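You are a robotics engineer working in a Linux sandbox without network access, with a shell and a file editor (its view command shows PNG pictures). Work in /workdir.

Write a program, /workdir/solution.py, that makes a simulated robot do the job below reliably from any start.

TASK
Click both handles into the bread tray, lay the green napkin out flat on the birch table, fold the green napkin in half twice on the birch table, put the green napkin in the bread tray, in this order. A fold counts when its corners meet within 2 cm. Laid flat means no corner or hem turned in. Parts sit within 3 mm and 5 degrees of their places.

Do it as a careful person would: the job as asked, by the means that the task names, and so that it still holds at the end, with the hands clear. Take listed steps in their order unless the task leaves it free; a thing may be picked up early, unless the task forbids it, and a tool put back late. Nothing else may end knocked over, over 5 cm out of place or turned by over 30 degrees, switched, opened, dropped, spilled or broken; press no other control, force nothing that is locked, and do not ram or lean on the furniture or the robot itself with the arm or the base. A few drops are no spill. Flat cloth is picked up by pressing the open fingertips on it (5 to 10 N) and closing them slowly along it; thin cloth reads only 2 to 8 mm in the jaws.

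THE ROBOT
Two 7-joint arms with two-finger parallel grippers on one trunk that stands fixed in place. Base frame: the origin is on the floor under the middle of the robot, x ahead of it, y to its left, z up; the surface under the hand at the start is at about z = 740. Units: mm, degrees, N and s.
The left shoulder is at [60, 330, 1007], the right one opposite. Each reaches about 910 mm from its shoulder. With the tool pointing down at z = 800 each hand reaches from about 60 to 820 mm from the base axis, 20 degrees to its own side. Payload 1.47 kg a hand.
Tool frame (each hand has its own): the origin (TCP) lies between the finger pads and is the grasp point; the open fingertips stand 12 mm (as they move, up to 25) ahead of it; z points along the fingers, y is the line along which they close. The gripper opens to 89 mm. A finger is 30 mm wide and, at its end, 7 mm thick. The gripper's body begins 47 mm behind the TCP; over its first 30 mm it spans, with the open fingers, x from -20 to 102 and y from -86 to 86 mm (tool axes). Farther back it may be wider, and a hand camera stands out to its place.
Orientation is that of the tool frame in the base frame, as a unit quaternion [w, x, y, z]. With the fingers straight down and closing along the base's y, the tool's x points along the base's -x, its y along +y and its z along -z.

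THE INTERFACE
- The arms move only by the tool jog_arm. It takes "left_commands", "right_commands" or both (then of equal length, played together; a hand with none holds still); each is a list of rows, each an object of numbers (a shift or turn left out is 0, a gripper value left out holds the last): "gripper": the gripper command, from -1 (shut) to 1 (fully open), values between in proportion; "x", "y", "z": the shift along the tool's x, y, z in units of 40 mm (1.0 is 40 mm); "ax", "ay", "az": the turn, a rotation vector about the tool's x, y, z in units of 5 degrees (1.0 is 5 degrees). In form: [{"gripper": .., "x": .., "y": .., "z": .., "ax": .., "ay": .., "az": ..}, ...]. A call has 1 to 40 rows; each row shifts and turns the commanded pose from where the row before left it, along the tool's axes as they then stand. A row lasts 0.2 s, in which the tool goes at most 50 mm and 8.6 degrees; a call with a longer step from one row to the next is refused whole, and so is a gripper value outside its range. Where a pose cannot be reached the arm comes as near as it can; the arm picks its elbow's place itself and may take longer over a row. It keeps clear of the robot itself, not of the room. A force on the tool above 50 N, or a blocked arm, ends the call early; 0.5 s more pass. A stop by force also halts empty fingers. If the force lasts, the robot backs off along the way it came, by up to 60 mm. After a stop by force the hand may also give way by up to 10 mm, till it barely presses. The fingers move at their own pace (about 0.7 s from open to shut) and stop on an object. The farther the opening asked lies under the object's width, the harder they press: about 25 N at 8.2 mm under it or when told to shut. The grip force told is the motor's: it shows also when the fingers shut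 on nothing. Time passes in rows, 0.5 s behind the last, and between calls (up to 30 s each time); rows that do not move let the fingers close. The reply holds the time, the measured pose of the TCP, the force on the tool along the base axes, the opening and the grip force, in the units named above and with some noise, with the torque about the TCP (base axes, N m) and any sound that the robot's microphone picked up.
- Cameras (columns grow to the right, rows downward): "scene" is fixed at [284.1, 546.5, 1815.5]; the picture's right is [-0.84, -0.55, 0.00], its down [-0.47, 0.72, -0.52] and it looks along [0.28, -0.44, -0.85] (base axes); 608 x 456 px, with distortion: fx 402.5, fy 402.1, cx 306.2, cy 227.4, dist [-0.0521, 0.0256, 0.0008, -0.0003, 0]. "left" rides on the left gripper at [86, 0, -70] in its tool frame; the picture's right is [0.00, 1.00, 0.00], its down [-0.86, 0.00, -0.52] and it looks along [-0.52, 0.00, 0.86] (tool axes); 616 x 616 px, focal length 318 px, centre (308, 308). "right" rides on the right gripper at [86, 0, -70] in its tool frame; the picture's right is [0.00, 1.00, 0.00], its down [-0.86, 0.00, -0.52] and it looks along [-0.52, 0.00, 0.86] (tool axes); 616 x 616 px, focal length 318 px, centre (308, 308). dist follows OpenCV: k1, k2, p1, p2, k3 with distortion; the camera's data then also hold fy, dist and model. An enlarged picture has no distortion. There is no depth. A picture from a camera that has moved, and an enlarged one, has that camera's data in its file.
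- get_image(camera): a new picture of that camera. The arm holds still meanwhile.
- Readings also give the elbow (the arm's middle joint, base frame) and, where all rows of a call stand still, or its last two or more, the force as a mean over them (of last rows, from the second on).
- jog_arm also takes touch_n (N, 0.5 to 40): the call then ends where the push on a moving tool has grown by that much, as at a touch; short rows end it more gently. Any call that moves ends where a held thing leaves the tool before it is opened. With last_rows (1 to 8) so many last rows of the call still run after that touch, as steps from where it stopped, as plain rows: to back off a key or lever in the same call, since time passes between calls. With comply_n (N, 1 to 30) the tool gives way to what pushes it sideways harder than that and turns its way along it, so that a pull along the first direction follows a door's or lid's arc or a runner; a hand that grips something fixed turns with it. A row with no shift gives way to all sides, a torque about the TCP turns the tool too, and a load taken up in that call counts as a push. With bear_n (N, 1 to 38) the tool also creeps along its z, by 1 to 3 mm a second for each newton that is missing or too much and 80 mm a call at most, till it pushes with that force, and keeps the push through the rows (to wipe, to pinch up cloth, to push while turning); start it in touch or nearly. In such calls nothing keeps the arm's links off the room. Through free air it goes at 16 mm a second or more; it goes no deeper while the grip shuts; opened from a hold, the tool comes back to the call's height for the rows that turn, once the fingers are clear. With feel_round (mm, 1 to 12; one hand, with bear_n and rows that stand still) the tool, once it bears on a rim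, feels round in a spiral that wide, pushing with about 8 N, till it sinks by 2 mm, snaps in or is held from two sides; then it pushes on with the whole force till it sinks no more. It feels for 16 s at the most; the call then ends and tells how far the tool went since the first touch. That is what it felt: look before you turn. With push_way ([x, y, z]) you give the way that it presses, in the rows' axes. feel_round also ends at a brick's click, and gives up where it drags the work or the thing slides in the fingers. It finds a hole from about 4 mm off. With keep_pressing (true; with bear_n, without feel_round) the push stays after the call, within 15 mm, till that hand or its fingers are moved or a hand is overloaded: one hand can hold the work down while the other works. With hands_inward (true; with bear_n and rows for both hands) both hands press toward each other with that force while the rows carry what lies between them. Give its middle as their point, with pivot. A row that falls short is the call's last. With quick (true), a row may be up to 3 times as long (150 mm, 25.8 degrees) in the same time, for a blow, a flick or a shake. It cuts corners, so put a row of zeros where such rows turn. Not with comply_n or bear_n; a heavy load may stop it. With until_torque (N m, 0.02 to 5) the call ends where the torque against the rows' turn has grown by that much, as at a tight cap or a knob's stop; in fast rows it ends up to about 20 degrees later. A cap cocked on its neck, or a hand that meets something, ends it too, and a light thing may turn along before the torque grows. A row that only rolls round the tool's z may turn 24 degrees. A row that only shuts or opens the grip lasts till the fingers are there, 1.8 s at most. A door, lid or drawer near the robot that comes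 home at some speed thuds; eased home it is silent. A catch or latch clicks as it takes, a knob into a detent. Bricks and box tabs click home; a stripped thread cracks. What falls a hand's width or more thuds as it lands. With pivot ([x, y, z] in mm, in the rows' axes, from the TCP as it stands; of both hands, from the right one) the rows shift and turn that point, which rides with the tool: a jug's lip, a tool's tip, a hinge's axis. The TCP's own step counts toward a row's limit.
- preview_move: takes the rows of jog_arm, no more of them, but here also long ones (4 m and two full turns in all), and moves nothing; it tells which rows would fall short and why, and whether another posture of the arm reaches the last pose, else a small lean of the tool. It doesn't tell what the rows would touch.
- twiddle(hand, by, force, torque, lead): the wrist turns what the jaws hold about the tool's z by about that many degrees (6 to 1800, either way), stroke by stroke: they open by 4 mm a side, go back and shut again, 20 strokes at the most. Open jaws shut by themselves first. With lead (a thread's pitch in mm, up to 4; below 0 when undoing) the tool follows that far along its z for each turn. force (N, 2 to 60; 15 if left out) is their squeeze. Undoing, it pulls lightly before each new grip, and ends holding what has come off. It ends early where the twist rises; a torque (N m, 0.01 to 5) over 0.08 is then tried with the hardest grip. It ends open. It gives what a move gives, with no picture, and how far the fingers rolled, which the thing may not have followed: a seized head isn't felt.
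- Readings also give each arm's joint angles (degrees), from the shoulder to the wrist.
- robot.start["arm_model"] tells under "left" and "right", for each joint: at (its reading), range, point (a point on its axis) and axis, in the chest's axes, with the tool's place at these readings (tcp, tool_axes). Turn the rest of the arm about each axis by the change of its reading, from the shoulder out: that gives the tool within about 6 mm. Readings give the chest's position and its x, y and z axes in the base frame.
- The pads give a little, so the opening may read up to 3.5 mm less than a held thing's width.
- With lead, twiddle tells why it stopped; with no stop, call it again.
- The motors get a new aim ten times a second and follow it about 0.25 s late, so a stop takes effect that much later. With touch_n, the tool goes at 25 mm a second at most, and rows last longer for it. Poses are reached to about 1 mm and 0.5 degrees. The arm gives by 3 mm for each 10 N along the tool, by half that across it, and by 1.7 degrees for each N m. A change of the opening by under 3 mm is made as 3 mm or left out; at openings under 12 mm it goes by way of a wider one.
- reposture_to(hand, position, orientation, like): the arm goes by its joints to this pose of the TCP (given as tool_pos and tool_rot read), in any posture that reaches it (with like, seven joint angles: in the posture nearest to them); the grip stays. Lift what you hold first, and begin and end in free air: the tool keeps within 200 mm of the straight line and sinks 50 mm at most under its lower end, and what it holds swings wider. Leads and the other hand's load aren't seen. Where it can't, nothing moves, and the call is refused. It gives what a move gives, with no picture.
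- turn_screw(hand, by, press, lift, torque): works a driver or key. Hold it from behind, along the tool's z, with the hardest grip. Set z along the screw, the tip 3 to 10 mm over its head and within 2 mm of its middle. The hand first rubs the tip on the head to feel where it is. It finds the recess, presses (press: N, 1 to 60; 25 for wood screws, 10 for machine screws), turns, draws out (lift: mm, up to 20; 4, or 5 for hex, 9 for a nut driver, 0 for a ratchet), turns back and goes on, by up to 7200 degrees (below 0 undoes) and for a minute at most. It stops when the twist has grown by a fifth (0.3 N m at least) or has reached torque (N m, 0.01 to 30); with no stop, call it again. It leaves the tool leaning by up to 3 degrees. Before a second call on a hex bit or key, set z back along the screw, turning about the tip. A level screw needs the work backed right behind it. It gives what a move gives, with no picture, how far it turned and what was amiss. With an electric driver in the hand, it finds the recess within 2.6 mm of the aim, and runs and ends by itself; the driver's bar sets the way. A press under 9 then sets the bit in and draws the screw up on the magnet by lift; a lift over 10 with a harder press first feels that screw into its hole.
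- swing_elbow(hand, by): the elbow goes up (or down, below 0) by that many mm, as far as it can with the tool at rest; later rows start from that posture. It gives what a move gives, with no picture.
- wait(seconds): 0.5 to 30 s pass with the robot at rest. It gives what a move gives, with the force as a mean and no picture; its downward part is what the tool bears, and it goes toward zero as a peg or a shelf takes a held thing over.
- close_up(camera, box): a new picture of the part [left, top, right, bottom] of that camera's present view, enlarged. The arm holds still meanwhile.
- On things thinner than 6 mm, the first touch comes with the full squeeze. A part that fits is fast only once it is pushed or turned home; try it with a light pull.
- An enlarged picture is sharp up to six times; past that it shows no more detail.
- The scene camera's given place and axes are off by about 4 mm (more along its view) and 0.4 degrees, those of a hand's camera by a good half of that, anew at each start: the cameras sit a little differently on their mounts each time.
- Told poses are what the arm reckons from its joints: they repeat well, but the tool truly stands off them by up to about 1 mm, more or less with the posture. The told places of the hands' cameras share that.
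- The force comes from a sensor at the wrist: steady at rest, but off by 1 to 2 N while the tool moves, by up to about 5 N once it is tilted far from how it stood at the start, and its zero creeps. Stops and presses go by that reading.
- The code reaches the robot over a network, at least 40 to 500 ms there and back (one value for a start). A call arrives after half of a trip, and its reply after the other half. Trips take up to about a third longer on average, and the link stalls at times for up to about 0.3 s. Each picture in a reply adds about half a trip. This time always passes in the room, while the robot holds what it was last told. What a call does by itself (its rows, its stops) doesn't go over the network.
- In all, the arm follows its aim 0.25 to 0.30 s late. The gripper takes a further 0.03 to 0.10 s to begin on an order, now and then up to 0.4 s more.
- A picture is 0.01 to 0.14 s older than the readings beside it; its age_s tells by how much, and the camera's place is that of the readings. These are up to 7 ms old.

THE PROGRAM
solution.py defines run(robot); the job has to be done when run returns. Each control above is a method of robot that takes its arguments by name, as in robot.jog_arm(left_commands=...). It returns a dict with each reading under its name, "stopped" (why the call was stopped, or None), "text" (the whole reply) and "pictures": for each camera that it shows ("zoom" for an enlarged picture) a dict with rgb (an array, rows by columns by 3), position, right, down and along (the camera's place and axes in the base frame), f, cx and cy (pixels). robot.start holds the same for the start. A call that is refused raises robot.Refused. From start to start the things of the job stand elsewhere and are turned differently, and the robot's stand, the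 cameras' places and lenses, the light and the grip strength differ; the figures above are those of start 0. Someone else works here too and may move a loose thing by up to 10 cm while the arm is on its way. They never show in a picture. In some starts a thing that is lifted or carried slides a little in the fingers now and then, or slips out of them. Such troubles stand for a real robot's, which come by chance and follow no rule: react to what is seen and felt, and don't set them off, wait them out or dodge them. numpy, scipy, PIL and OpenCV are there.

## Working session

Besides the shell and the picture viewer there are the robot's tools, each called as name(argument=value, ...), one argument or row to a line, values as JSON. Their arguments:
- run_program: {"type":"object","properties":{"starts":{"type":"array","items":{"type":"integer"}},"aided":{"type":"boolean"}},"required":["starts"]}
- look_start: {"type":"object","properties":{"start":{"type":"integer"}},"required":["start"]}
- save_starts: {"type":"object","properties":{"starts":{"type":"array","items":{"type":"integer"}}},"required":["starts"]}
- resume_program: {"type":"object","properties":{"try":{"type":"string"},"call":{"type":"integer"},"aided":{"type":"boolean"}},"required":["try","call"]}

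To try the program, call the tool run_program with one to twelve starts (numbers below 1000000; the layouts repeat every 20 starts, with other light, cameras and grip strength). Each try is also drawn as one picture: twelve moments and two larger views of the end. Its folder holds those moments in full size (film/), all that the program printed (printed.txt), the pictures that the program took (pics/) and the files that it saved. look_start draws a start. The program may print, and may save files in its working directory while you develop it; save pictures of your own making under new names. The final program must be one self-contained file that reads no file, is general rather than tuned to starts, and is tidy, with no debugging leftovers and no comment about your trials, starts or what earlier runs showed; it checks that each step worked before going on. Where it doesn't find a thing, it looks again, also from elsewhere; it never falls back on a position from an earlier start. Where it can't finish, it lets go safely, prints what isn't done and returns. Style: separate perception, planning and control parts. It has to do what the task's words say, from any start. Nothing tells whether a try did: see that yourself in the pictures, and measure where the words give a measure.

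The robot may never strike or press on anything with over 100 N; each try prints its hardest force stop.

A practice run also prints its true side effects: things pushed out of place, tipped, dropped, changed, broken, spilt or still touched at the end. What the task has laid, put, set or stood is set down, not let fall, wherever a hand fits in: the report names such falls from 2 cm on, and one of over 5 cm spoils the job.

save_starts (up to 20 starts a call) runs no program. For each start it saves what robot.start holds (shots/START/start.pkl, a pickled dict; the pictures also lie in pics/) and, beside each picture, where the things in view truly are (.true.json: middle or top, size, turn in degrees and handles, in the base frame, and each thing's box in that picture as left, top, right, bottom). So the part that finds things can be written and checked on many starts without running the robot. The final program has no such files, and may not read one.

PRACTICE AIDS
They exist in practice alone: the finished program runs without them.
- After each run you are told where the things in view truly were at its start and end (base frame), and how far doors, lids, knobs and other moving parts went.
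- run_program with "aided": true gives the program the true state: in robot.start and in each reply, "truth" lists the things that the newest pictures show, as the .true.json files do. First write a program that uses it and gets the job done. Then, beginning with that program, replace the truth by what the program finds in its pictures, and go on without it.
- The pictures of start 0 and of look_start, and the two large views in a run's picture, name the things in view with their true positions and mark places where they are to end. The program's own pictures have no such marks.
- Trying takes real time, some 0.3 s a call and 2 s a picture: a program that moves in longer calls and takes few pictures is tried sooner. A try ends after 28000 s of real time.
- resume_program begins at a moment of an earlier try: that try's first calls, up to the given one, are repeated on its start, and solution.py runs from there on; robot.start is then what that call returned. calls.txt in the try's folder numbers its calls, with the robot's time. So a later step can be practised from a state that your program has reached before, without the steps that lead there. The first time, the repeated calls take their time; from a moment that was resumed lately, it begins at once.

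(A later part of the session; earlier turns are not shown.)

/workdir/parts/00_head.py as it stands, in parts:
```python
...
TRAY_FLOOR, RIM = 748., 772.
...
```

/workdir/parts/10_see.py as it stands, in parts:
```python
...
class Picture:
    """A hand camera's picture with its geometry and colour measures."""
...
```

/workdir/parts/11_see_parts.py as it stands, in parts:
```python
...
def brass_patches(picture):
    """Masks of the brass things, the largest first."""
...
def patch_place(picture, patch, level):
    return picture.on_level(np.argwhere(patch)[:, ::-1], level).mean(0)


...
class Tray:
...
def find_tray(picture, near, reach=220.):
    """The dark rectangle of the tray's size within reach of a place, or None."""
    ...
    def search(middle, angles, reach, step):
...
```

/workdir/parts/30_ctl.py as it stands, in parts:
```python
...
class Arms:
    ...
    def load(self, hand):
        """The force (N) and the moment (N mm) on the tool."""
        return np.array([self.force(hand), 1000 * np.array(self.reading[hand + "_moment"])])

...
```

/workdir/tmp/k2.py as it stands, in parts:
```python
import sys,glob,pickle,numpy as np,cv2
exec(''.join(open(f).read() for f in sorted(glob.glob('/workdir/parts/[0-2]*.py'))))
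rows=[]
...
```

View /workdir/tmp/m.png

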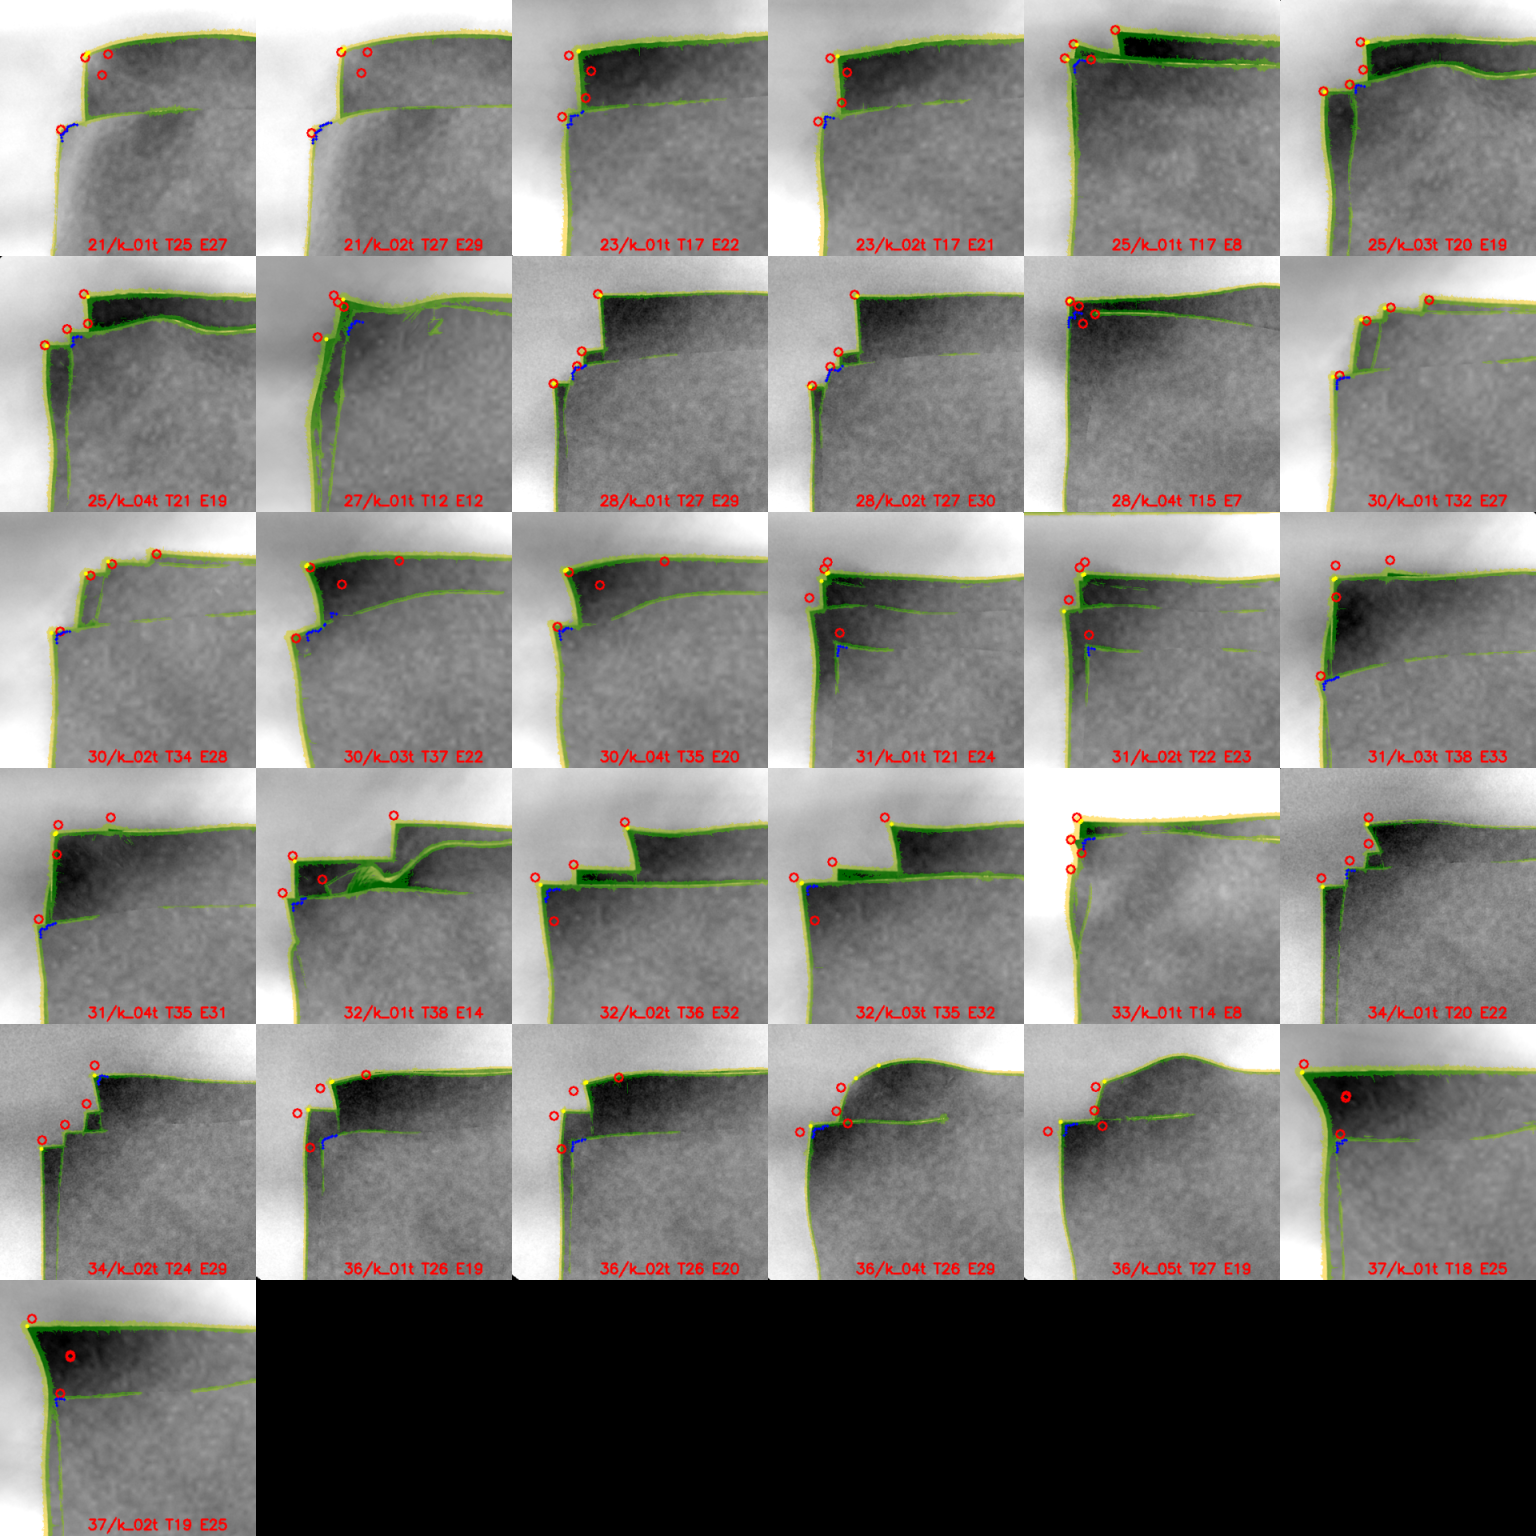

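```bash
cd /workdir; cat dev/layers.py | head -40; python3 dev/layers.py 078 2>&1 | cut -c1-200 | tail -30
```

```text
import sys,re,glob,numpy as np,ast
for d in sorted(glob.glob(f'/workdir/runs/{sys.argv[1]}_*'),key=lambda d:int(d.split('start')[1])):
    L=open(d+'/log.txt').read().split('\n')
    i0=[i for i,l in enumerate(L) if l.startswith('! flat')]
    if not i0: continue
    L=L[i0[0]:]; order=None; hand={}; fold=1; print('==',d.split('start')[1]); seen=[]
    for n,l in enumerate(L):
        for h,p in re.findall(r'\| ([lr]) (\[[^\]]*\])',l): hand[h]=np.array(ast.literal_eval(p))
        m=re.search(r'true (\[\[.*\]\])',l)
        if m:
            T=np.array(ast.literal_eval(m[1]))
            if order is None:
                c=T.mean(0); f=lambda sx,sy:int(np.argmax(sx*T[:,0]+sy*T[:,1])); order=[f(1,-1),f(1,1),f(-1,1),f(-1,-1)]
                print(' flat ',T[order].tolist())
            T=T[order]
        if l.startswith('> corner'):
            seen.append(re.findall(r'\[[^\]]*\]',l.split('true')[0]))
            if 805<hand['l'][2]<825 and L[n-1].startswith('    #') and 'g2.' in L[n-1]+'g2.' and float(re.findall(r' g([\d.]+)/',L[n-1])[0])<14:
                print(' carry',T.tolist(),'tipz',round(hand['l'][2]-24.5),round(hand['r'][2]-24.5),'gaps',re.findall(r' g([\d.]+)/',L[n-1]))
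                nxt=[x for x in L[n:] if x.startswith('    #')][0]
                print('   seen',[x.split('true')[0][9:].replace('  ',' ') for x in L[n:n+2]],'rel',[np.array(ast.literal_eval(p))[:2].round().tolist() for h,p in re.findall(r'\| ([lr]) (\[[^\]]*\])',nxt)])
        if l.startswith('! fold'):
            print(' f%d   '%fold,T.tolist()); fold+=1
            if fold==3: break
 carry [[640, -58, 741], [644, 6, 797], [314, 7, 793], [289, -53, 747]] tipz 792 794 gaps ['2.0', '2.0']
   seen ['[641.2 -64.2] -> [637.2 -59.7] ', '[286.9 -61.8] -> [287.5 -51.3] '] rel [[629.0, -18.0], [308.0, -14.0]]
 f1    [[642, -63, 741], [639, -63, 743], [298, -52, 756], [287, -54, 746]]
 carry [[363, -51, 798], [364, -44, 813], [304, -55, 756], [294, -58, 746]] tipz 793 792 gaps ['3.9', '2.7']
   seen ['[291.5 122.2] -> [295.3 116.5] ', '[284.3 -56.6] -> [291.3 -56.9] '] rel [[341.0, 103.0], [341.0, -42.0]]
 f2    [[293, -55, 754], [286, -54, 752], [297, -60, 744], [292, -57, 743]]
== 34
 flat  [[633, -61, 753], [639, 294, 750], [291, 290, 741], [287, -54, 745]]
 carry [[636, -58, 753], [644, 9, 790], [296, 12, 792], [288, -52, 745]] tipz 790 793 gaps ['1.9', '1.9']
   seen ['[632.3 -61.5] -> [633.4 -56. ] ', '[282.1 -54.6] -> [288.2 -52.7] '] rel [[625.0, -14.0], [309.0, -14.0]]
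 f1    [[642, -62, 749], [645, -46, 759], [295, -47, 756], [288, -53, 742]]
 carry [[366, -54, 806], [367, -46, 797], [309, -58, 756], [296, -58, 743]] tipz 792 794 gaps ['10.7', '2.2']
   seen ['[287.1 115.8] -> [296.3 99.3] ', '[286.8 -59.5] -> [297.3 -62.1] '] rel [[341.0, 100.0], [347.0, -46.0]]
 f2    [[274, -58, 745], [267, -49, 754], [279, -65, 748], [268, -54, 741]]
== 36
 flat  [[636, -65, 752], [636, 287, 754], [298, 295, 741], [294, -53, 741]]
 carry [[638, -67, 753], [641, 9, 805], [303, 14, 793], [295, -47, 741]] tipz 791 794 gaps ['2.1', '2.1']
   seen ['[637.5 -60.9] -> [637.4 -63.4] ', '[290.1 -53.8] -> [292.7 -50.4] '] rel [[629.0, -21.0], [318.0, -13.0]]
 f1    [[646, -74, 745], [652, -64, 744], [301, -66, 750], [291, -49, 741]]
 carry [[369, -66, 804], [370, -59, 798], [303, -68, 750], [293, -50, 741]] tipz 793 795 gaps ['1.7', '2.3']
   seen ['[297.6 112. ] -> [299.9 108.9] ', '[289. -64.9] -> [294.7 -61.7] '] rel [[347.0, 102.0], [345.0, -47.0]]
 f2    [[306, -66, 743], [295, -57, 757], [295, -71, 741], [284, -51, 741]]
== 37
 flat  [[616, -59, 741], [621, 289, 747], [279, 306, 751], [272, -49, 741]]
 carry [[615, -59, 741], [630, 7, 794], [289, 22, 794], [271, -41, 741]] tipz 792 792 gaps ['1.9', '1.9']
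   seen ['[617.2 -61.2] -> [614.2 -60.5] ', '[277.2 -45.7] -> [271. -39.9] '] rel [[607.0, -18.0], [301.0, -4.0]]
 f1    [[623, -70, 741], [624, -65, 749], [290, -50, 747], [271, -41, 741]]
 carry [[350, -54, 794], [351, -43, 794], [298, -54, 747], [276, -44, 741]] tipz 792 791 gaps ['10.0', '2.4']
   seen ['[285. 127.9] -> [286.4 118.3] ', '[272.9 -52. ] -> [277.9 -45.8] '] rel [[332.0, 113.0], [327.0, -33.0]]
 f2    [[287, -52, 757], [260, -33, 749], [291, -58, 741], [275, -44, 741]]
```

```bash
cd /workdir; cat > dev/l2.py <<'EOF'
import sys,re,glob,numpy as np,ast
rows=[]
for d in sorted(sum((glob.glob(f'/workdir/runs/{r}_*') for r in sys.argv[1:]),[])):
    A=open(d+'/log.txt').read().split('\n'); idx=[i for i,l in enumerate(A) if l.startswith('! flat')]+[len(A)]
    for a,b in zip(idx,idx[1:]):
        L=A[a:b]; order=None; hand={}; R=dict(n=d.split('start')[1]); fold=1; tries=0; gaps={}
        for n,l in enumerate(L):
            for h,p,g in re.findall(r'\| ([lr]) (\[[^\]]*\]) F\[[^\]]*\] M\[[^\]]*\] g([\d.]+)',l): hand[h]=np.array(ast.literal_eval(p)); gaps[h]=float(g)
            m=re.search(r'(?:true|T) (\[\[.*\]\])',l)
            if m and not l.startswith('    #'):
                T=np.array(ast.literal_eval(m[1]))
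                if order is None: f=lambda sx,sy:int(np.argmax(sx*T[:,0]+sy*T[:,1])); order=[f(-1,-1),f(-1,1),f(1,1),f(1,-1)]; R['flat']=T[order]
                T=T[order]
            if l.startswith('> pinched'): tries+=1
            if l.startswith('> corner') and 805<hand['l'][2]<825 and gaps['l']<14:
                R['c%d'%fold]=T; R['g%d'%fold]=(gaps['l'],gaps['r']); R['seen%d'%fold]=re.findall(r'\[[^\]]*\]',l.split('true')[0])[-1]
                nxt=[x for x in L[n:] if x.startswith('    #')][0]
                R['rel%d'%fold]=np.array([ast.literal_eval(p)[:2] for h,p in re.findall(r'\| ([lr]) (\[[^\]]*\])',nxt)])
            if l.startswith('! fold'):
                R['f%d'%fold]=T; R['t%d'%fold]=tries; tries=0; fold+=1
                if fold==3: break
        if 'f2' in R and 'c2' in R: rows.append(R)
s=lambda v:'(%3d %3d %2d)'%tuple(v)
if __name__=='__main__':
  print('     after f1: L2-L1, L3-L4 | carry2 z L3 L4 gapR tries | after f2: L2 L3 L4 rel L1 (z abs) | hand-L1 | L1 move')
  for R in rows:
    f1,f2,c=R['f1'],R['f2'],R['c2']; z=lambda a,b:np.r_[(a-b)[:2],a[2]-740]
    print(R['n'],s(z(f1[1],f1[0])),s(z(f1[2],f1[3])),'z%2d'%(f1[3][2]-740),'|%3d %3d %.1f %d|'%(c[2][2]-740,c[3][2]-740,R['g2'][1],R['t2']),s(z(f2[1],f2[0])),s(z(f2[2],f2[0])),s(z(f2[3],f2[0])),'z%2d'%(f2[0][2]-740),(R['rel2'][1]-c[0][:2]).round().astype(int),(f2[0]-c[0])[:2],round(max(np.linalg.norm(a-b) for a in f2 for b in f2)))
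EOF
python3 dev/l2.py 078; python3 dev/l2.py 070 | tail -n +2
```

```text
     after f1: L2-L1, L3-L4 | carry2 z L3 L4 gapR tries | after f2: L2 L3 L4 rel L1 (z abs) | hand-L1 | L1 move
21 (  8  -3  8) ( 10   5  2) z 7 | 65  53 3.6 3| ( 12  -5  3) ( 14  13 10) ( 11  -4 16) z 2 [47 15] [-3 -1] 21
21 (  9  -1  6) ( -1   4  9) z 8 | 71  61 2.4 1| (  6  -2  1) (  1  -6  3) ( 21 -14  2) z 1 [53 12] [-5  1] 25
23 (  8   0  3) (  2   0  9) z 4 | 57  66 4.1 2| (  8  -1  1) ( -1  -3  9) ( 14  -7  2) z 1 [47 16] [-2 -1] 17
25 ( -4  -5  5) (  4  19 13) z 3 | 54  57 3.2 1| ( -4  -4  5) ( -3  11 12) (  2  -5  9) z 3 [50  7] [-1 -2] 17
25 (  4 -13  8) ( -2  21  2) z 2 | 52  33 2.2 1| (  4 -12  5) ( -2   4 16) (  4  -4  6) z 5 [52  1] [-2 -2] 20
27 (  9  -9  9) (  0  10 17) z 1 | 80  64 2.3 2| (  9  -7  2) ( -2  -1  4) (  3   3  7) z 4 [50  9] [-3 -2] 13
28 ( 12  11 19) (  7  12 16) z 4 | 80  66 2.0 1| ( 11  -5  6) (-13   7  9) (  5   0  3) z 1 [48 16] [-1 -2] 27
28 (  6   2  7) ( -5  -5  9) z 2 | 57  52 3.3 2| (  5   2  5) (  1   0 10) (  6  10 15) z 5 [45 21] [-3 -2] 15
30 (  7 -17  1) (  2  18 19) z 1 | 75  55 1.9 2| (  4 -19  1) (  2 -11  4) ( 22 -24  7) z 3 [47  0] [-12   4] 33
30 (  8 -17  1) ( -5   6  3) z 1 | 53  53 2.7 5| (  9 -16  1) ( 12 -17 18) ( 28 -24  7) z 1 [48 10] [-15   0] 37
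31 (  4  -2 12) ( -2   0  2) z 1 | 56  50 2.1 1| (  2  -1  7) ( 12  -3 11) ( 21   5  9) z 7 [50 16] [-2 -3] 22
31 (  8 -18  1) (  3   2  9) z 1 | 69  43 2.1 1| (  9 -17  1) (  4 -13 10) ( 34 -18  7) z 4 [51 -2] [-4 -2] 39
32 ( 10 -30  6) (  4   1  2) z 1 | 69  64 2.9 1| ( 13 -28  5) ( 21 -17  9) ( 27 -25 15) z 3 [ 59 -12] [-9 -2] 39
32 ( 13 -10  3) ( 11  27 12) z 1 | 56  48 2.4 1| ( 13 -10  1) ( -6  18 14) (  5  -8 14) z 7 [49  0] [-3 -3] 36
33 ( 11   2 16) ( -3   0  3) z 1 | 73  58 2.7 1| (  5  -3  4) ( -6   3 12) (  1   2 14) z 3 [47 16] [-2  1] 15
34 (  7   6 16) (  3  16 19) z 9 | 57  66 2.2 2| ( 11 -11  8) ( -1   5 14) (  6  -4  5) z 1 [51 12] [-28   4] 21
36 ( 10 -17 10) (  6  10  4) z 5 | 58  64 2.3 1| ( 11 -20  1) ( 11  -6 17) ( 22 -15  3) z 1 [52  3] [-9 -1] 27
36 (  7   3  3) (  0  -1  9) z 1 | 75  52 2.3 2| (  4   4  2) ( -7   1  1) ( 13  -1 19) z 1 [51 17] [-3 -1] 27
37 ( 19  -9  7) (  1   5  9) z 1 | 54  54 2.4 1| ( 16 -14  1) (-15  11  9) ( 12  -8 17) z 1 [51 11] [-1  0] 41
37 (  6   4 14) (  4   0 13) z11 | 53  56 2.4 1| (  2   2  5) ( -1  -5 16) ( 13   3  6) z 1 [47 17] [-2 -9] 19
20 (  6  -6  1) ( -6  -6  8) z 1 | 74  50 2.8 1| (  2  -7  1) ( -7  -2  6) ( 19  12 18) z 1 [46 10] [-3 -4] 32
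21 (  7  -1  1) (  3  -4  7) z 5 | 55  57 1.9 1| (  6  -1  1) (-15  -5 11) ( -2  -3  2) z 1 [45 14] [-1 -2] 24
22 (  3 -10  1) ( -2  -8 10) z 1 | 65  61 1.9 1| (  6 -11  1) ( -7  -7  1) ( 10   6  6) z 1 [44  1] [-3 -6] 22
24 ( -1  -1  4) ( -6  -9 15) z 1 | 74  54 2.7 1| ( -2  -2  2) ( -5   3  2) (  4   8 19) z 1 [42 14] [-1 -1] 21
25 ( 11   6 14) ( -4 -31  2) z 1 | 52  16 2.2 1| (  4  -1  7) ( -9   8 15) (124 130 10) z 1 [47  9] [-2 -2] 181
26 ( -7   0 10) ( -5  12 11) z 6 | 56  53 3.2 2| (-10  -2  2) ( -6   8 11) ( -6   3 11) z 1 [40 10] [-3  0] 14
29 ( -2   4 12) ( -6 -18  9) z 3 | 66  52 2.0 1| ( -2   0  2) (-23   1  1) (  8  21 13) z 1 [43 14] [ 0 -2] 39
35 (  8  -5  7) ( -5 -10 13) z 5 | 80  67 2.3 1| (  6  -5  8) (-14   6  1) (  1  21  6) z 1 [44 15] [-7  0] 27
38 (  1   3  3) (  4   1  5) z 3 | 54  50 3.0 1| (  3   1  2) ( -4  -1 13) (  0   6 11) z 1 [45 12] [-3 -9] 13
39 (  7   9 15) ( -1  -5  8) z 1 | 55  57 2.8 2| (  5   2  3) ( -6   2 15) (  6   4 14) z 1 [44 24] [-3 -1] 16
```

```bash
cd /workdir; grep -nE "^(LIFTING|OVER_TRAY|INTO_TRAY|FOLDS|         Fold)" dev/old/parts_1645/21_plan_cloth.py | cut -c1-200; sed -n '/^class Fold/,/^def fold_pose/p' dev/old/parts_1645/21_plan_cloth.py | grep -vE '^\s*$' | tail -28; cat > dev/l3.py <<'EOF'
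import sys,re,glob,numpy as np,ast
s=lambda v:'(%3d %3d %3d)'%tuple(v)
sp=lambda T:round(max(np.linalg.norm(a-b) for a in T for b in T))
for d in sorted(sum((glob.glob(f'/workdir/runs/{r}_*') for r in sys.argv[1:]),[])):
    order=None; R={}
    for l in open(d+'/log.txt').read().split('\n'):
        if l.startswith('! flat'): order=None; new=True
        m=re.search(r'true (\[\[.*\]\])',l)
        if m and order is None and l.startswith('> corner'):
            T=np.array(ast.literal_eval(m[1])); f=lambda sx,sy:int(np.argmax(sx*T[:,0]+sy*T[:,1])); order=[f(-1,-1),f(-1,1),f(1,1),f(1,-1)]
        m=re.match(r'> (end right|lifted \d+|laid) (?:\d+) (\[\[.*\]\]) (\[[^\]]*\]) (\[[^\]]*\])',l)
        if m and order:
            T=(np.array([[0,0,0]]+ast.literal_eval(m[2]))+ast.literal_eval(m[3]))[order]; R[m[1][:3]]=T; g=m[4]
            if m[1]=='laid' and 'lif' in R:
                a,h,b=R['end'],R['lif'],R['lai']; R={}
                c=lambda T:T-T[0]
                print(d.split('runs/')[1].replace('_start','/'),'%2d>%2d'%(sp(a),sp(b)),'hang z',h[:,2]-h[0,2],'y',(h[:,1]-h[0,1])[1:],'x',(h[:,0]-h[0,0])[1:],'z%d'%h[0,2],'| d',*['(%3d %3d)'%tuple(v[:2]) for v in (c(b)-c(a))[1:]],g)
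EOF
python3 dev/l3.py 070 078 | sed -E 's/ +/ /g'
```

```text
212:FOLDS = [Fold({"right": 3, "left": 2}, {"right": 0, "left": 1}, 1, (), .5, 23., (NAPKIN + 2, NAPKIN / 2 + 2)),
213:         Fold({"right": 1, "left": 2}, {"right": 0, "left": 3}, 2, ("right",), 1., 32., QUARTER)]
255:LIFTING = [(-5, 790), (-40, 860), (-60, 985)]
256:OVER_TRAY = [(-140, 985)]
257:INTO_TRAY = [(-140, 902), (-70, 880), (0, 842), (45, 802), (68, 776)]      # the near rim combs the layers straight
    """For each hand, the number of the corner that it takes and of the one that it lays it on."""
    starts: dict
    ends: dict
    layers: int
    layered: tuple          # the hand whose corner consists of loose layers
    left_share: float       # the left hand's share of a difference in the two hems' lengths
    landing: float          # how far beyond the fingers' goal the carried edge comes to lie
    size: tuple             # depth and width of the result
    def hems(self, quad):
        """For each hand, the directions from its corner to the other hand's and to its goal."""
        return {hand: tuple(unit(quad.corners[k] - quad.corners[self.starts[hand]])
                            for k in (self.starts[other], self.ends[hand])) for hand, other in (HANDS, HANDS[::-1])}
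    def pinch(self, quad, hand, tip, margin):
        hem, side = self.hems(quad)[hand]
        return edge_pinch(tip, hem, side, nearest_turn(heading(hem), easy_yaw(hand, tip)), self.layers, margin)
QUARTER = (NAPKIN / 2 + 2, NAPKIN / 2 + 2)
FOLDS = [Fold({"right": 3, "left": 2}, {"right": 0, "left": 1}, 1, (), .5, 23., (NAPKIN + 2, NAPKIN / 2 + 2)),
         Fold({"right": 1, "left": 2}, {"right": 0, "left": 3}, 2, ("right",), 1., 32., QUARTER)]
def fold_goals(fold, pinches, targets):
    """The hands' poses that bring the carried edge onto the one between the targets, with its hem and way."""
    hem = unit(targets["right"] - targets["left"])
    way = -left_of(hem) * np.sign(left_of(hem) @ pinches["left"].out)
    spacing = distance(pinches["left"].anchor, pinches["right"].anchor) - 1
    spare = distance(targets["left"], targets["right"]) - 2 * INSET - spacing
    left = targets["left"] + (INSET + fold.left_share * spare) * hem - fold.landing * way
    return {hand: pose(left + along * hem, TABLE + FINGERTIP + 7, nearest_turn(heading(hem), pinches[hand].yaw, 180))
            for hand, along in zip(HANDS, (0, spacing))}, hem, way
def fold_pose(start, end, share):
070/20 36>35 hang z [ 0 9 -1 30] y [-16 -13 -2] x [ -2 -18 -32] z831 | d (-16 14) (-12 11) (-11 4) [2.8, 3.6]
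070/21 18>36 hang z [ 0 12 -1 -8] y [ 2 0 12] x [-12 -32 -29] z840 | d ( -6 4) (-17 10) (-35 23) [2.9, 2.9]
070/22 21>25 hang z [ 0 10 3 25] y [-7 -5 1] x [ -6 -6 -10] z824 | d (-16 16) (-17 21) (-14 10) [1.9, 3.0]
070/24 20>25 hang z [ 0 -3 -4 9] y [ 2 18 22] x [ -2 -5 -23] z831 | d ( -2 -7) ( -1 0) ( 1 -2) [1.5, 3.6]
070/26 17>24 hang z [ 0 -14 -6 -3] y [ 6 20 16] x [-19 -35 -31] z845 | d ( -5 6) ( -7 6) ( -8 2) [2.9, 2.9]
070/29 35>36 hang z [ 0 0 -23 3] y [ 4 -1 21] x [-17 -16 -29] z843 | d ( -8 5) (-12 3) (-11 1) [2.0, 3.2]
070/35 26>26 hang z [ 0 10 1 22] y [-9 -7 9] x [-11 -7 -11] z841 | d (-24 11) (-15 3) (-15 1) [2.0, 3.6]
070/38 14>20 hang z [ 0 -3 -3 14] y [ -5 -6 -18] x [ -9 -21 -18] z836 | d (-12 2) (-10 5) ( -3 -9) [3.7, 3.0]
070/39 17>21 hang z [ 0 11 -1 15] y [ 6 8 -1] x [-23 -37 -36] z835 | d ( 3 -19) ( -2 -8) ( -1 -16) [2.8, 2.8]
078/23 18>36 hang z [ 0 12 4 27] y [-16 -16 -34] x [ 4 -8 -5] z829 | d ( -4 -6) ( -2 -13) ( 0 -25) [2.8, 3.6]
078/25 19>29 hang z [ 0 -8 -10 3] y [-3 23 6] x [ 0 -16 -16] z842 | d (-10 10) (-12 13) (-13 8) [2.9, 2.9]
078/25 21>67 hang z [ 0 -13 -6 4] y [-13 -5 -23] x [-46 -65 -69] z848 | d (-55 -27) (-47 -42) (-44 -48) [3.2, 2.9]
078/27 13>25 hang z [ 0 -8 -7 3] y [ 6 10 2] x [-21 -20 -31] z846 | d (-24 14) (-13 12) (-28 2) [2.9, 2.3]
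078/28 26>30 hang z [ 0 7 0 17] y [ -9 -12 -25] x [-38 -50 -48] z834 | d (-11 -21) ( 1 -27) ( 0 -30) [2.6, 2.6]
078/28 16>49 hang z [ 0 -7 -9 7] y [7 5 1] x [ 0 -21 -35] z850 | d (-42 27) (-39 29) (-37 21) [2.6, 2.6]
078/30 35>41 hang z [ 0 -1 11 26] y [-13 -17 -30] x [-22 -40 -39] z834 | d ( -7 -1) ( -1 -4) ( -3 -11) [3.4, 1.9]
078/31 30>51 hang z [ 0 -5 21 31] y [-20 -9 -13] x [ -9 -15 -18] z833 | d (-46 25) (-40 10) (-41 -2) [2.8, 2.8]
078/31 40>39 hang z [ 0 7 9 37] y [-27 -26 -35] x [-18 -28 -30] z826 | d (-15 -1) (-13 -5) (-12 -14) [2.4, 2.8]
078/33 14>31 hang z [ 0 0 -8 9] y [ 5 3 -5] x [ -9 -13 -28] z833 | d (-19 18) (-17 16) (-13 6) [2.7, 3.5]
078/34 26>34 hang z [ 0 22 6 38] y [ 3 8 -6] x [-23 -13 -30] z829 | d ( 0 -2) ( -9 6) (-10 2) [2.2, 3.3]
078/36 27>34 hang z [ 0 6 10 26] y [-23 -6 -22] x [-33 -44 -33] z830 | d ( -7 -7) ( -8 -3) ( -4 -15) [2.7, 2.7]
078/36 27>21 hang z [ 0 6 -1 19] y [ 5 4 -3] x [ -5 -18 -36] z835 | d ( -5 1) ( -1 -4) ( -7 -10) [2.7, 2.7]
078/37 18>16 hang z [ 0 2 0 12] y [ -3 -9 -13] x [-16 -30 -18] z837 | d ( -6 2) ( -9 3) (-11 -8) [3.2, 2.4]
```

```bash
cd /workdir; f() { sed -E 's/ M\[[^]]*\]//g; s/, /,/g; s/jog_arm//; s/\.[0-9]//g' | cut -c1-$1; }; echo 27; grep -B3 -A6 -m1 "^> laid" runs/078_start27/log.txt | f 210; echo 32; awk '/^! twice 999/{p=1} p' runs/078_start32/log.txt | grep -vE "^q|^c[0-9]" | f 200 | head -42; grep -h "force on the tool\|blocked" runs/078_start3[236]/log.txt | grep -v "changed by" | f 260; python3 - <<'EOF'
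import glob,json
for f in sorted(glob.glob('/workdir/shots/*/pics/000_scene.true.json')):
    T={t['name']:t for t in json.load(open(f))['things'][::-1]}
    t=[x for x in json.load(open(f))['things'] if x['name']=='birch table']; y=[x for x in json.load(open(f))['things'] if x['name']=='bread tray' and 'centre' in x]
    if t: print(f.split('/')[3],(t[0].get('top') or t[0].get('centre'))[:2],t[0]['size'],y[0]['centre'][:2],y[0]['yaw'],end=' | ')
EOF
```

```text
27
> lifted 153 31 [[11,8,-10],[10,4,-11],[31,-2,-3]] [376,-52,849] [2,2]
    #252 t=508   | l [230,-244,1007,84,-3,-34] F[0,-0,0] g2/25 | r [212,-425,1006,264,3,33] F[-0,-0,0] g2/26 T [[193,-419,851],[203,-412,841],[202,-416,841],[220,-424,848]]
    #253 t=509   | l [231,-245,961,84,-3,-33] F[0,0,0] g2/25 | r [211,-424,950,264,3,33] F[-0,0,0] g2/26 left hand out of reach,approached as far as the arm can: row 4 (row 4: joint 1 at its end (1 is at the sh
> laid 25 [[10,8,-10],[10,4,-11],[25,-4,-3]] [203,-409,794] [2,2]
    #254 t=510   | l [231,-245,961,84,-3,-34] F[0,0,0] g25/0 | r [211,-424,950,264,3,33] F[-0,0,0] g26/0 T [[191,-405,710],[208,-397,740],[209,-403,741],[225,-397,741]]
    #255 t=513   | l [234,-211,1131,84,-3,-34] F[0,0,0] g25/0 | r [208,-457,1120,264,3,33] F[0,-0,0] g26/0 T [[191,-405,710],[208,-397,740],[209,-403,741],[225,-397,741]]
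    #256 t=517   | l [381,379,1020,169,0,-0] F[-0,-0,0] g25/0 | r [295,-345,1030,176,15,-0] F[0,0,0] g88/0 T [[191,-405,710],[208,-397,740],[209,-403,741],[225,-397,741]]
c12 right area 01 true [[191,-405,710],[208,-397,740],[209,-403,741],[225,-397,741]] 02
q  t=517 [[203,-428],[339,-431],[348,-258],[191,-238]] sides [136. 174. 158. 190.] gaps [ 9.  4.  3. 14.] waves [13.  3.  6. 10.] cr [24. 18. 21. 35.] bulge 24
! put 999 t=517 47 [[17,8,30],[18,2,31],[34,8,31]]
32
! twice 999 t=777 36 [[-12,27,1],[9,0,-10],[-5,9,-5]]
    #362 t=781   | l [327,85,1190,137,11,-9] F[0,-1,0] g88/0 | r [381,-328,1021,190,-0,-0] F[0,-0,0] g88/0 stops so far: 1,the hardest at 50 N T [[290,-43,752],[278,-16,753],[299,-43,742],[285,-34,747
> shake_out 1
    #365 t=785   | l [446,-48,813,82,-0,-0] F[0,-0,-0] g40/0 stops so far: 1,the hardest at 50 N T [[290,-43,752],[278,-16,753],[299,-43,742],[285,-34,747]]
    #366 t=787   | l [446,-46,767,83,-1,0] F[0,-0,-0] g40/0 stops so far: 1,the hardest at 50 N T [[290,-43,752],[278,-16,753],[299,-43,742],[285,-34,747]]
    #367 t=791  {'bear_n': 11} | l [434,-47,767,82,-2,0] F[-0,-0,11] g7/3 stops so far: 1,the hardest at 50 N T [[291,-46,751],[280,-18,754],[301,-46,741],[287,-37,746]]
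    #368 t=792   | l [433,-46,767,82,-2,0] F[0,-0,6] g6/1 stops so far: 1,the hardest at 50 N T [[291,-46,751],[280,-18,754],[300,-46,741],[286,-37,746]]
    #369 t=793   | l [434,-46,767,82,-2,0] F[1,-0,6] g2/19 stops so far: 1,the hardest at 50 N T [[291,-46,751],[279,-17,753],[300,-46,741],[286,-37,746]]
> pinched True {'l': ([427,-43],-7,2)} steps [0]
    #370 t=797   | l [428,-125,1245,90,10,-12] F[0,-0,-0] g2/19 stops so far: 1,the hardest at 50 N T [[419,-207,1102],[421,-161,1065],[452,-168,1071],[475,-175,1063]]
    #371 t=803   | l [431,399,877,90,0,-0] F[0,0,-0] g2/18 stops so far: 1,the hardest at 50 N T [[459,337,742],[394,357,745],[429,348,741],[465,340,744]]
    #372 t=806   | r [388,61,1131,230,9,11] F[-0,-0,0] g88/0 stops so far: 1,the hardest at 50 N T [[459,337,742],[395,356,744],[429,348,741],[465,340,744]]
    #375 t=809   | r [379,-331,1017,189,0,0] F[-0,-0,0] g88/0 stops so far: 1,the hardest at 50 N T [[459,337,742],[395,356,744],[429,348,741],[465,340,744]]
    #376 t=811   | l [430,329,780,90,0,-0] F[0,-0,0] g2/19 stops so far: 1,the hardest at 50 N T [[399,283,760],[377,338,747],[415,313,740],[446,339,740]]
    #377 t=812   | l [429,329,779,90,0,0] F[0,-0,0] g36/0 stops so far: 1,the hardest at 50 N T [[398,282,758],[377,338,746],[415,313,740],[446,341,741]]
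    #378 t=813   | l [429,330,869,90,0,0] F[0,0,0] g36/0 stops so far: 1,the hardest at 50 N T [[405,527,364],[421,447,417],[453,463,427],[454,457,417]]
    #379 t=817   | l [366,329,1190,180,14,-0] F[0,-0,-0] g88/0 | r [380,-330,1020,189,-0,0] F[-0,-0,0] g88/0 stops so far: 1,the hardest at 50 N T [[392,354,1],[429,393,1],[434,399,1],[485,377,7]]
    #382 t=820   | l [455,279,1189,172,14,-1] F[0,-0,-0] g88/0 | r [380,-330,1019,190,0,-0] F[-0,-0,0] g88/0 stops so far: 1,the hardest at 50 N T [[392,354,1],[429,393,1],[434,399,1],[485,377,7]]
    #384 t=823   | l [406,96,1189,146,12,-8] F[0,-0,-0] g88/0 | r [380,-329,1019,189,-0,-0] F[-0,-0,0] g88/0 stops so far: 1,the hardest at 50 N T [[392,354,1],[429,393,1],[434,399,1],[485,377,7]]
    #386 t=826   | l [585,373,1190,184,15,0] F[0,-1,-0] g88/0 | r [380,-329,1019,189,-0,0] F[-0,-0,0] g88/0 stops so far: 1,the hardest at 50 N T [[392,354,1],[429,393,1],[434,399,1],[485,377,7]]
    #389 t=828   | l [477,400,1188,189,14,3] F[0,-0,0] g88/0 | r [379,-329,1019,189,0,-0] F[-0,-0,0] g88/0 stops so far: 1,the hardest at 50 N T [[392,354,1],[429,393,1],[434,399,1],[485,377,7]]
    #392 t=830   | l [416,413,1191,193,14,3] F[0,-0,0] g88/0 | r [379,-329,1020,190,0,-0] F[-0,-0,0] g88/0 stops so far: 1,the hardest at 50 N T [[392,354,1],[429,393,1],[434,399,1],[485,377,7]]
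> shake_out 0
    #395 t=833   | l [418,409,812,179,-0,0] F[0,-0,-0] g40/0 stops so far: 1,the hardest at 50 N T [[392,354,1],[429,393,1],[434,399,1],[485,377,7]]
    #396 t=835   | l [419,410,768,179,0,1] F[0,-0,-0] g40/0 stops so far: 1,the hardest at 50 N T [[392,354,1],[429,393,1],[434,399,1],[485,377,7]]
    #397 t=837  {'bear_n': 11} | l [419,410,756,179,0,1] F[0,-0,0] g40/0 stops so far: 2,the hardest at 50 N stopped in row 5 (left hand): the force on the tool passed its limit at 50 N (the readings 
    #398 t=838   | l [419,410,756,179,0,1] F[0,-0,0] g40/0 stops so far: 2,the hardest at 50 N T [[392,354,1],[429,393,1],[434,399,1],[485,377,7]]
    #399 t=840   | l [419,410,756,179,0,1] F[0,-0,-0] g0/18 stops so far: 2,the hardest at 50 N T [[392,354,1],[429,393,1],[434,399,1],[485,377,7]]
> pinched False {'l': ([420,430],-90,0)} steps [0]
    #400 t=841   | l [419,411,756,179,0,1] F[0,0,-0] g35/0 stops so far: 2,the hardest at 50 N T [[392,354,1],[429,393,1],[434,399,1],[485,377,7]]
    #401 t=842   | l [420,410,846,179,0,1] F[0,-0,-0] g36/0 stops so far: 2,the hardest at 50 N T [[392,354,1],[429,393,1],[434,399,1],[485,377,7]]
    #402 t=845   | l [382,419,1190,195,14,4] F[0,-0,-0] g88/0 | r [379,-329,1020,189,0,-0] F[-0,-0,0] g88/0 stops so far: 2,the hardest at 50 N T [[392,354,1],[429,393,1],[434,399,1],[485,377,7]]
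> shake_out 0
    #405 t=849   | l [399,457,812,260,1,-0] F[0,-0,-0] g39/0 stops so far: 2,the hardest at 50 N T [[392,354,1],[429,393,1],[434,399,1],[485,377,7]]
    #406 t=851   | l [398,458,768,260,1,-0] F[0,-0,-0] g39/0 stops so far: 2,the hardest at 50 N T [[392,354,1],[429,393,1],[434,399,1],[485,377,7]]
    #407 t=854  {'bear_n': 11} | l [415,455,708,260,3,-0] F[0,-0,-0] g8/0 stops so far: 2,the hardest at 50 N T [[392,354,1],[429,393,1],[434,399,1],[485,377,7]]
    #408 t=856   | l [415,455,708,260,3,-0] F[0,-0,-0] g8/0 stops so far: 2,the hardest at 50 N T [[392,354,1],[429,393,1],[434,399,1],[485,377,7]]
    #409 t=857   | l [415,455,708,260,3,-0] F[0,-0,-0] g0/18 stops so far: 2,the hardest at 50 N T [[392,354,1],[429,393,1],[434,399,1],[485,377,7]]
> pinched False {'l': ([420,455],170,0)} steps [0]
    #410 t=858   | l [415,455,708,260,3,-0] F[0,-0,-0] g36/0 stops so far: 2,the hardest at 50 N T [[392,354,1],[429,393,1],[434,399,1],[485,377,7]]
    #411 t=860   | l [415,454,797,260,3,-0] F[0,-0,-0] g36/0 stops so far: 2,the hardest at 50 N T [[392,354,1],[429,393,1],[434,399,1],[485,377,7]]
    #412 t=863   | l [362,420,1189,197,14,4] F[0,-0,-0] g88/0 | r [380,-329,1020,189,-0,0] F[-0,-0,0] g88/0 stops so far: 2,the hardest at 50 N T [[392,354,1],[429,393,1],[434,399,1],[485,377,7]]
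    #253 t=540   | l [307,216,783,93,-2,1] F[0,0,-1] g36/0 stops so far: 1,the hardest at 50 N stopped in row 2 (right hand): the force on the tool passed its limit at 50 N (the readings are from after the stop) (hand on the other arm); the commanded pose is n
    #397 t=837  {'bear_n': 11} | l [419,410,756,179,0,1] F[0,-0,0] g40/0 stops so far: 2,the hardest at 50 N stopped in row 5 (left hand): the force on the tool passed its limit at 50 N (the readings are from after the stop); the commanded pose is now the meas
    #133 t=283  {'bear_n': 11} | l [308,218,766,96,1,0] F[0,0,1] g12/1 | r [360,-86,766,277,2,0] F[-0,-0,0] g12/0 stops so far: 1,the hardest at 50 N stopped in row 13 (left hand): the force on the tool passed its limit at 50 N (the readings are from after the
    #269 t=595   | l [431,218,849,89,2,-2] F[0,-0,-1] g2/22 | r [408,33,827,267,-2,-3] F[0,-1,-1] g2/23 stops so far: 1,the hardest at 52 N stopped in row 17 (right hand): the force on the tool passed its limit at 52 N (the readings are from after the stop) (h
1 [596.0, -280.0] [1600.0, 780.0] [364.0, -325.0] -89.0 | 10 [646.0, -330.0] [1600.0, 780.0] [424.0, -365.0] -86.0 | 11 [646.0, -430.0] [1600.0, 780.0] [415.0, -474.0] -84.0 | 12 [596.0, -430.0] [1600.0, 780.0] [379.0, -484.0] -84.0 | 14 [596.0, -380.0] [1600.0, 780.0] [388.0, -451.0] -92.0 | 15 [646.0, -330.0] [1600.0, 780.0] [423.0, -367.0] -95.0 | 16 [596.0, -330.0] [1600.0, 780.0] [377.0, -364.0] -84.0 | 17 [596.0, -380.0] [1600.0, 780.0] [361.0, -442.0] -99.0 | 18 [596.0, -280.0] [1600.0, 780.0] [364.0, -324.0] -97.0 | 2 [646.0, -330.0] [1600.0, 780.0] [408.0, -388.0] -95.0 | 3 [646.0, -430.0] [1600.0, 780.0] [419.0, -475.0] -86.0 | 4 [596.0, -380.0] [1600.0, 780.0] [387.0, -450.0] -91.0 | 5 [596.0, -380.0] [1600.0, 780.0] [371.0, -448.0] -88.0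 | 6 [596.0, -380.0] [1600.0, 780.0] [365.0, -438.0] -87.0 | 7 [596.0, -280.0] [1600.0, 780.0] [359.0, -350.0] -84.0 | 8 [596.0, -380.0] [1600.0, 780.0] [389.0, -426.0] -91.0 | 9 [596.0, -280.0] [1600.0, 780.0] [356.0, -317.0] -96.0 | 
```

```bash
cd /workdir; f() { sed -E 's/ M\[[^]]*\]//g; s/, /,/g; s/jog_arm//; s/\.[0-9]//g; s/ F\[[^]]*\]//g; s/stops so far: [0-9],the hardest at [0-9]* N//; s/ T \[\[.*//' | cut -c1-$1; }; grep -B7 -A2 "^    #253 " runs/078_start32/log.txt | grep -v "^c" | f 150; echo; grep -B6 -A2 "^    #269 " runs/078_start36/log.txt | f 150; echo; grep -B3 -A1 "^    #133 " runs/078_start33/log.txt | f 330; cat parts/20_plan.py | sed -n 1,62p; grep -n "def find_tray" -A42 parts/11_see_parts.py
```

```text
    #249 t=530   | l [460,205,1153,89,1,-2] g1/20 | r [460,10,1135,268,-1,-2] g1/20
> hanging 342 [[461,121,1025],[495,111,820],[460,-10,1138],[378,151,1025]] [1,1]
> lay
    #250 t=533   | l [689,211,1115,90,7,1] g1/19 | r [689,20,1141,270,21,13] g1/21
    #251 t=538   | l [314,211,767,92,-1,0] g1/21 | r [313,8,775,271,1,3] g1/20
> down 324 [[387,118,743],[611,112,752],[313,-12,775],[304,154,743]] [1,1]
    #252 t=539   | l [313,211,767,92,-1,0] g35/0
    #253 t=540   | l [307,216,783,93,-2,1] g36/0  stopped in row 2 (right hand): the force on the tool passed its limit at 50 N (the readings are from
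    #254 t=543   | l [419,176,1170,156,13,-6] g88/0 

    #265 t=583   | l [428,393,952,90,-0,-0] g2/22 | r [409,233,859,294,0,0] g2/23 left hand out of reach,approached as far as the arm can: row 3 (row 
    #266 t=586  {'touch_n': 2} | l [430,390,966,90,-0,-0] g2/22 | r [414,206,882,292,0,0] g2/22 stopped in row 9 (left hand): the force on the tool ch
    #267 t=588   | l [464,201,1156,91,-0,-3] g2/22 | r [455,21,1135,271,0,-2] g2/23
> hanging 245 [[501,130,926],[483,169,954],[455,-9,1120],[442,39,1100]] [2,2]
> lay
    #268 t=591   | l [683,184,1138,88,9,-2] g2/22 | r [691,21,1102,269,20,7] g2/23
    #269 t=595   | l [431,218,849,89,2,-2] g2/22 | r [408,33,827,267,-2,-3] g2/23  stopped in row 17 (right hand): the force on the tool passed its li
> down 238 [[557,143,751],[523,198,740],[406,4,813],[396,50,790]] [2,2]
    #270 t=597   | l [431,220,849,90,2,-2] g36/0 

> relay pair -9 flip
    #131 t=278   | l [296,218,813,96,1,0] g39/0 | r [349,-89,814,277,1,0] g40/0
    #132 t=280   | l [296,218,768,96,0,-0] g39/0 | r [349,-89,768,277,1,0] g40/0
    #133 t=283  {'bear_n': 11} | l [308,218,766,96,1,0] g12/1 | r [360,-86,766,277,2,0] g12/0  stopped in row 13 (left hand): the force on the tool passed its limit at 50 N (the readings are from after the stop); the commanded pose is now the measured one
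    #134 t=285   | l [308,218,766,96,1,0] g12/1 | r [360,-86,766,277,2,0] g12/0 
# ---------------------------------------------------------------- planning

REACH = 628.            # farthest that the wrist may be from the shoulder


def wrist_distance(hand, p):
    along = tool_axes(p)[:, 2]
    offset = p[:3] - 247. * along - SHOULDER[hand]
    height = offset @ along
    return math.hypot(height, np.linalg.norm(offset - height * along) - 76.)


def outward(hand, xy):
    return unit(np.asarray(xy[:2], float) - SHOULDER[hand][:2])


def easy_yaw(hand, xy):
    """The yaw in the middle of the wrist's range."""
    return 180. + heading(outward(hand, xy))


def backed_off(p, by):
    """The pose drawn back along its fingers."""
    return np.r_[p[:3] - by * tool_axes(p)[:, 2], p[3:]]


def leaned_to_reach(hand, p, ahead=0.):
    """The pose (of a point so far ahead of the TCP) tilted outward, just enough for the arm to get there."""
    p = p.copy()
    for _ in range(50):
        if wrist_distance(hand, backed_off(p, ahead)) <= REACH + 10:
            break
        p[4:6] += outward(hand, p)
    return p


def rows_needed(a, b, step, turn):
    swing = math.degrees(Rotation.from_matrix(tool_axes(a).T @ tool_axes(b)).magnitude())
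    return max(1, math.ceil(distance(a[:3], b[:3]) / step), math.ceil(max(distance(a[3:], b[3:]), swing) / turn))


def paths_in_step(routes, step, turn):
    """Each hand's poses row by row along its route, all of them passing their stops together."""
    paths = {hand: route[:1] for hand, route in routes.items()}
    for k in range(max(map(len, routes.values())) - 1):
        legs = {hand: (r[min(k, len(r) - 1)], r[min(k + 1, len(r) - 1)]) for hand, r in routes.items()}
        count = max(rows_needed(a, b, step, turn) for a, b in legs.values())
        for hand, (a, b) in legs.items():
            paths[hand] += [a + (b - a) * (i + 1) / count for i in range(count)]
    return paths


def remaining(paths, poses, step, turn):
    """What is left of the paths for hands that were stopped at these poses."""
    misses = sum(np.linalg.norm(np.array(path) - poses[hand], axis=1) for hand, path in paths.items())
    following = min(np.argmin(misses) + 1, len(misses) - 1)
    return paths_in_step({hand: [poses[hand], *path[following:]] for hand, path in paths.items()}, step, turn)


def viewing_pose(hand, xy, away, yaw=None, tilt=0.):
    """A pose from which the hand camera sees xy above its fingers, as steeply as it can."""
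    yaw = easy_yaw(hand, xy) if yaw is None else yaw
168:def find_tray(picture, near, reach=220.):
169-    """The dark rectangle of the tray's size within reach of a place, or None."""
170-    light = np.log(picture.brightness)
171-    half = np.array(TRAY_SIZE) / 2
172-
173-    def search(middle, angles, reach, step):
174-        best = (-1., None)
175-        offsets = np.arange(-reach - half[0] - 20, reach + half[0] + 20, step)
176-        u, v = np.meshgrid(offsets, offsets, indexing="ij")
177-        for angle in angles:
178-            along = direction(angle)
179-            xy = middle + u[..., None] * along + v[..., None] * left_of(along)
180-            top = picture.sample(light, xy, RIM)
181-            sides = []
182-            for k in (0, 1):
183-                for side in (1, -1):
184-                    rim, near_out, far_out = (np.roll(top, -side * round((half[k] + out) / step), k)
185-                                              for out in (-4, 4, 18))
186-                    rise = np.clip(near_out - rim, 0, .45) - np.clip(far_out - near_out, 0, .3) * (far_out > 0)
187-                    sides.append(ndimage.uniform_filter1d(rise * (rim > 0), int(2 * half[1 - k] / step), axis=1 - k))
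188-            score = np.mean(sides, 0) * (np.maximum(abs(u), abs(v)) <= reach)
189-            peak = np.unravel_index(np.argmax(score), score.shape)
190-            if score[peak] > best[0]:
191-                best = (score[peak], Tray(xy[peak], along))
192-        return best
193-
194-    _, rough = search(np.asarray(near, float), np.arange(50., 131., 2.), reach, 3.)
195-    score, tray = search(rough.middle, heading(rough.along) + np.arange(-2., 2.1, .5), 8., 1.)
196-    return tray if score > .11 else None
197-
198-
199-def find_hole(picture, near, reach):
200-    """The pixel of the dark hole in the rim within reach of a place, or None."""
201-    step = .25
202-    offsets = np.arange(-reach - 8, reach + 8, step)
203-    xy = near + np.dstack(np.meshgrid(offsets, offsets, indexing="ij"))
204-    light = np.log(picture.sample(picture.brightness, xy, RIM) + 1.)
205-    radius = np.hypot(*np.meshgrid(*[np.arange(-7, 7.1, step)] * 2))
206-    disc, ring = radius < 3.8, (radius > 5.4) & (radius < 7.)
207-    score = cv2.filter2D(light, -1, (ring / ring.sum() - disc / disc.sum()).astype(np.float32))
208-    score[np.linalg.norm(xy - near, axis=2) > reach] = 0
209-    peak = np.unravel_index(np.argmax(score), score.shape)
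210-    away = np.linalg.norm(xy - xy[peak], axis=2)
```

```bash
cd /workdir; sed -n '/^class Tray/,/^def find_tray/p' parts/11_see_parts.py | head -24; ls runs/078_start34/pics | grep right.png | head -8 | tr '\n' ' '; python3 - <<'EOF'
import glob,json,numpy as np,cv2
exec(''.join(open(f).read() for f in sorted(glob.glob('/workdir/parts/[0-2]*.py'))))
for f in sorted(glob.glob('/workdir/runs/078_start34/pics/*right.png'))[1:6]:
    d=json.load(open(f[:-3]+'json')); d['rgb']=cv2.imread(f)[...,::-1]; P=Picture(d)
    if P.position[2]<1100: continue
    t=find_tray(P,(480,-410)); print(f[-13:],t.middle.round(),[ (patch_place(P,p,RIM+30).round().tolist(),int(p.sum())) for p in brass_patches(P)])
EOF
```

```text
class Tray:
    """The tray's middle, and the direction from its right end wall to its left one."""
    middle: np.ndarray
    along: np.ndarray

    def socket(self, end):
        """The middle between the two holes of the right (-1) or left (1) end wall."""
        return self.middle + end * SOCKET_OFFSET * self.along

    def local(self, xy):
        """A place as seen from the middle: toward the left end wall, and toward the near wall."""
        return (np.asarray(xy)[..., :2] - self.middle) @ np.c_[self.along, left_of(self.along)]

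    def depth(self, xy):
        """How far a place lies inside the tray's outline (below 0: outside)."""
        return (np.array(TRAY_SIZE) / 2 - np.abs(self.local(xy))).min(-1)


def find_tray(picture, near, reach=220.):
000_right.png 003_right.png 005_right.png 014_right.png 029_right.png 032_right.png 034_right.png 043_right.png 003_right.png [ 392. -453.] [([576.0, -508.0], 789), ([593.0, -391.0], 784)]
029_right.png [ 393. -450.] [([592.0, -392.0], 789), ([358.0, -545.0], 1134)]
```

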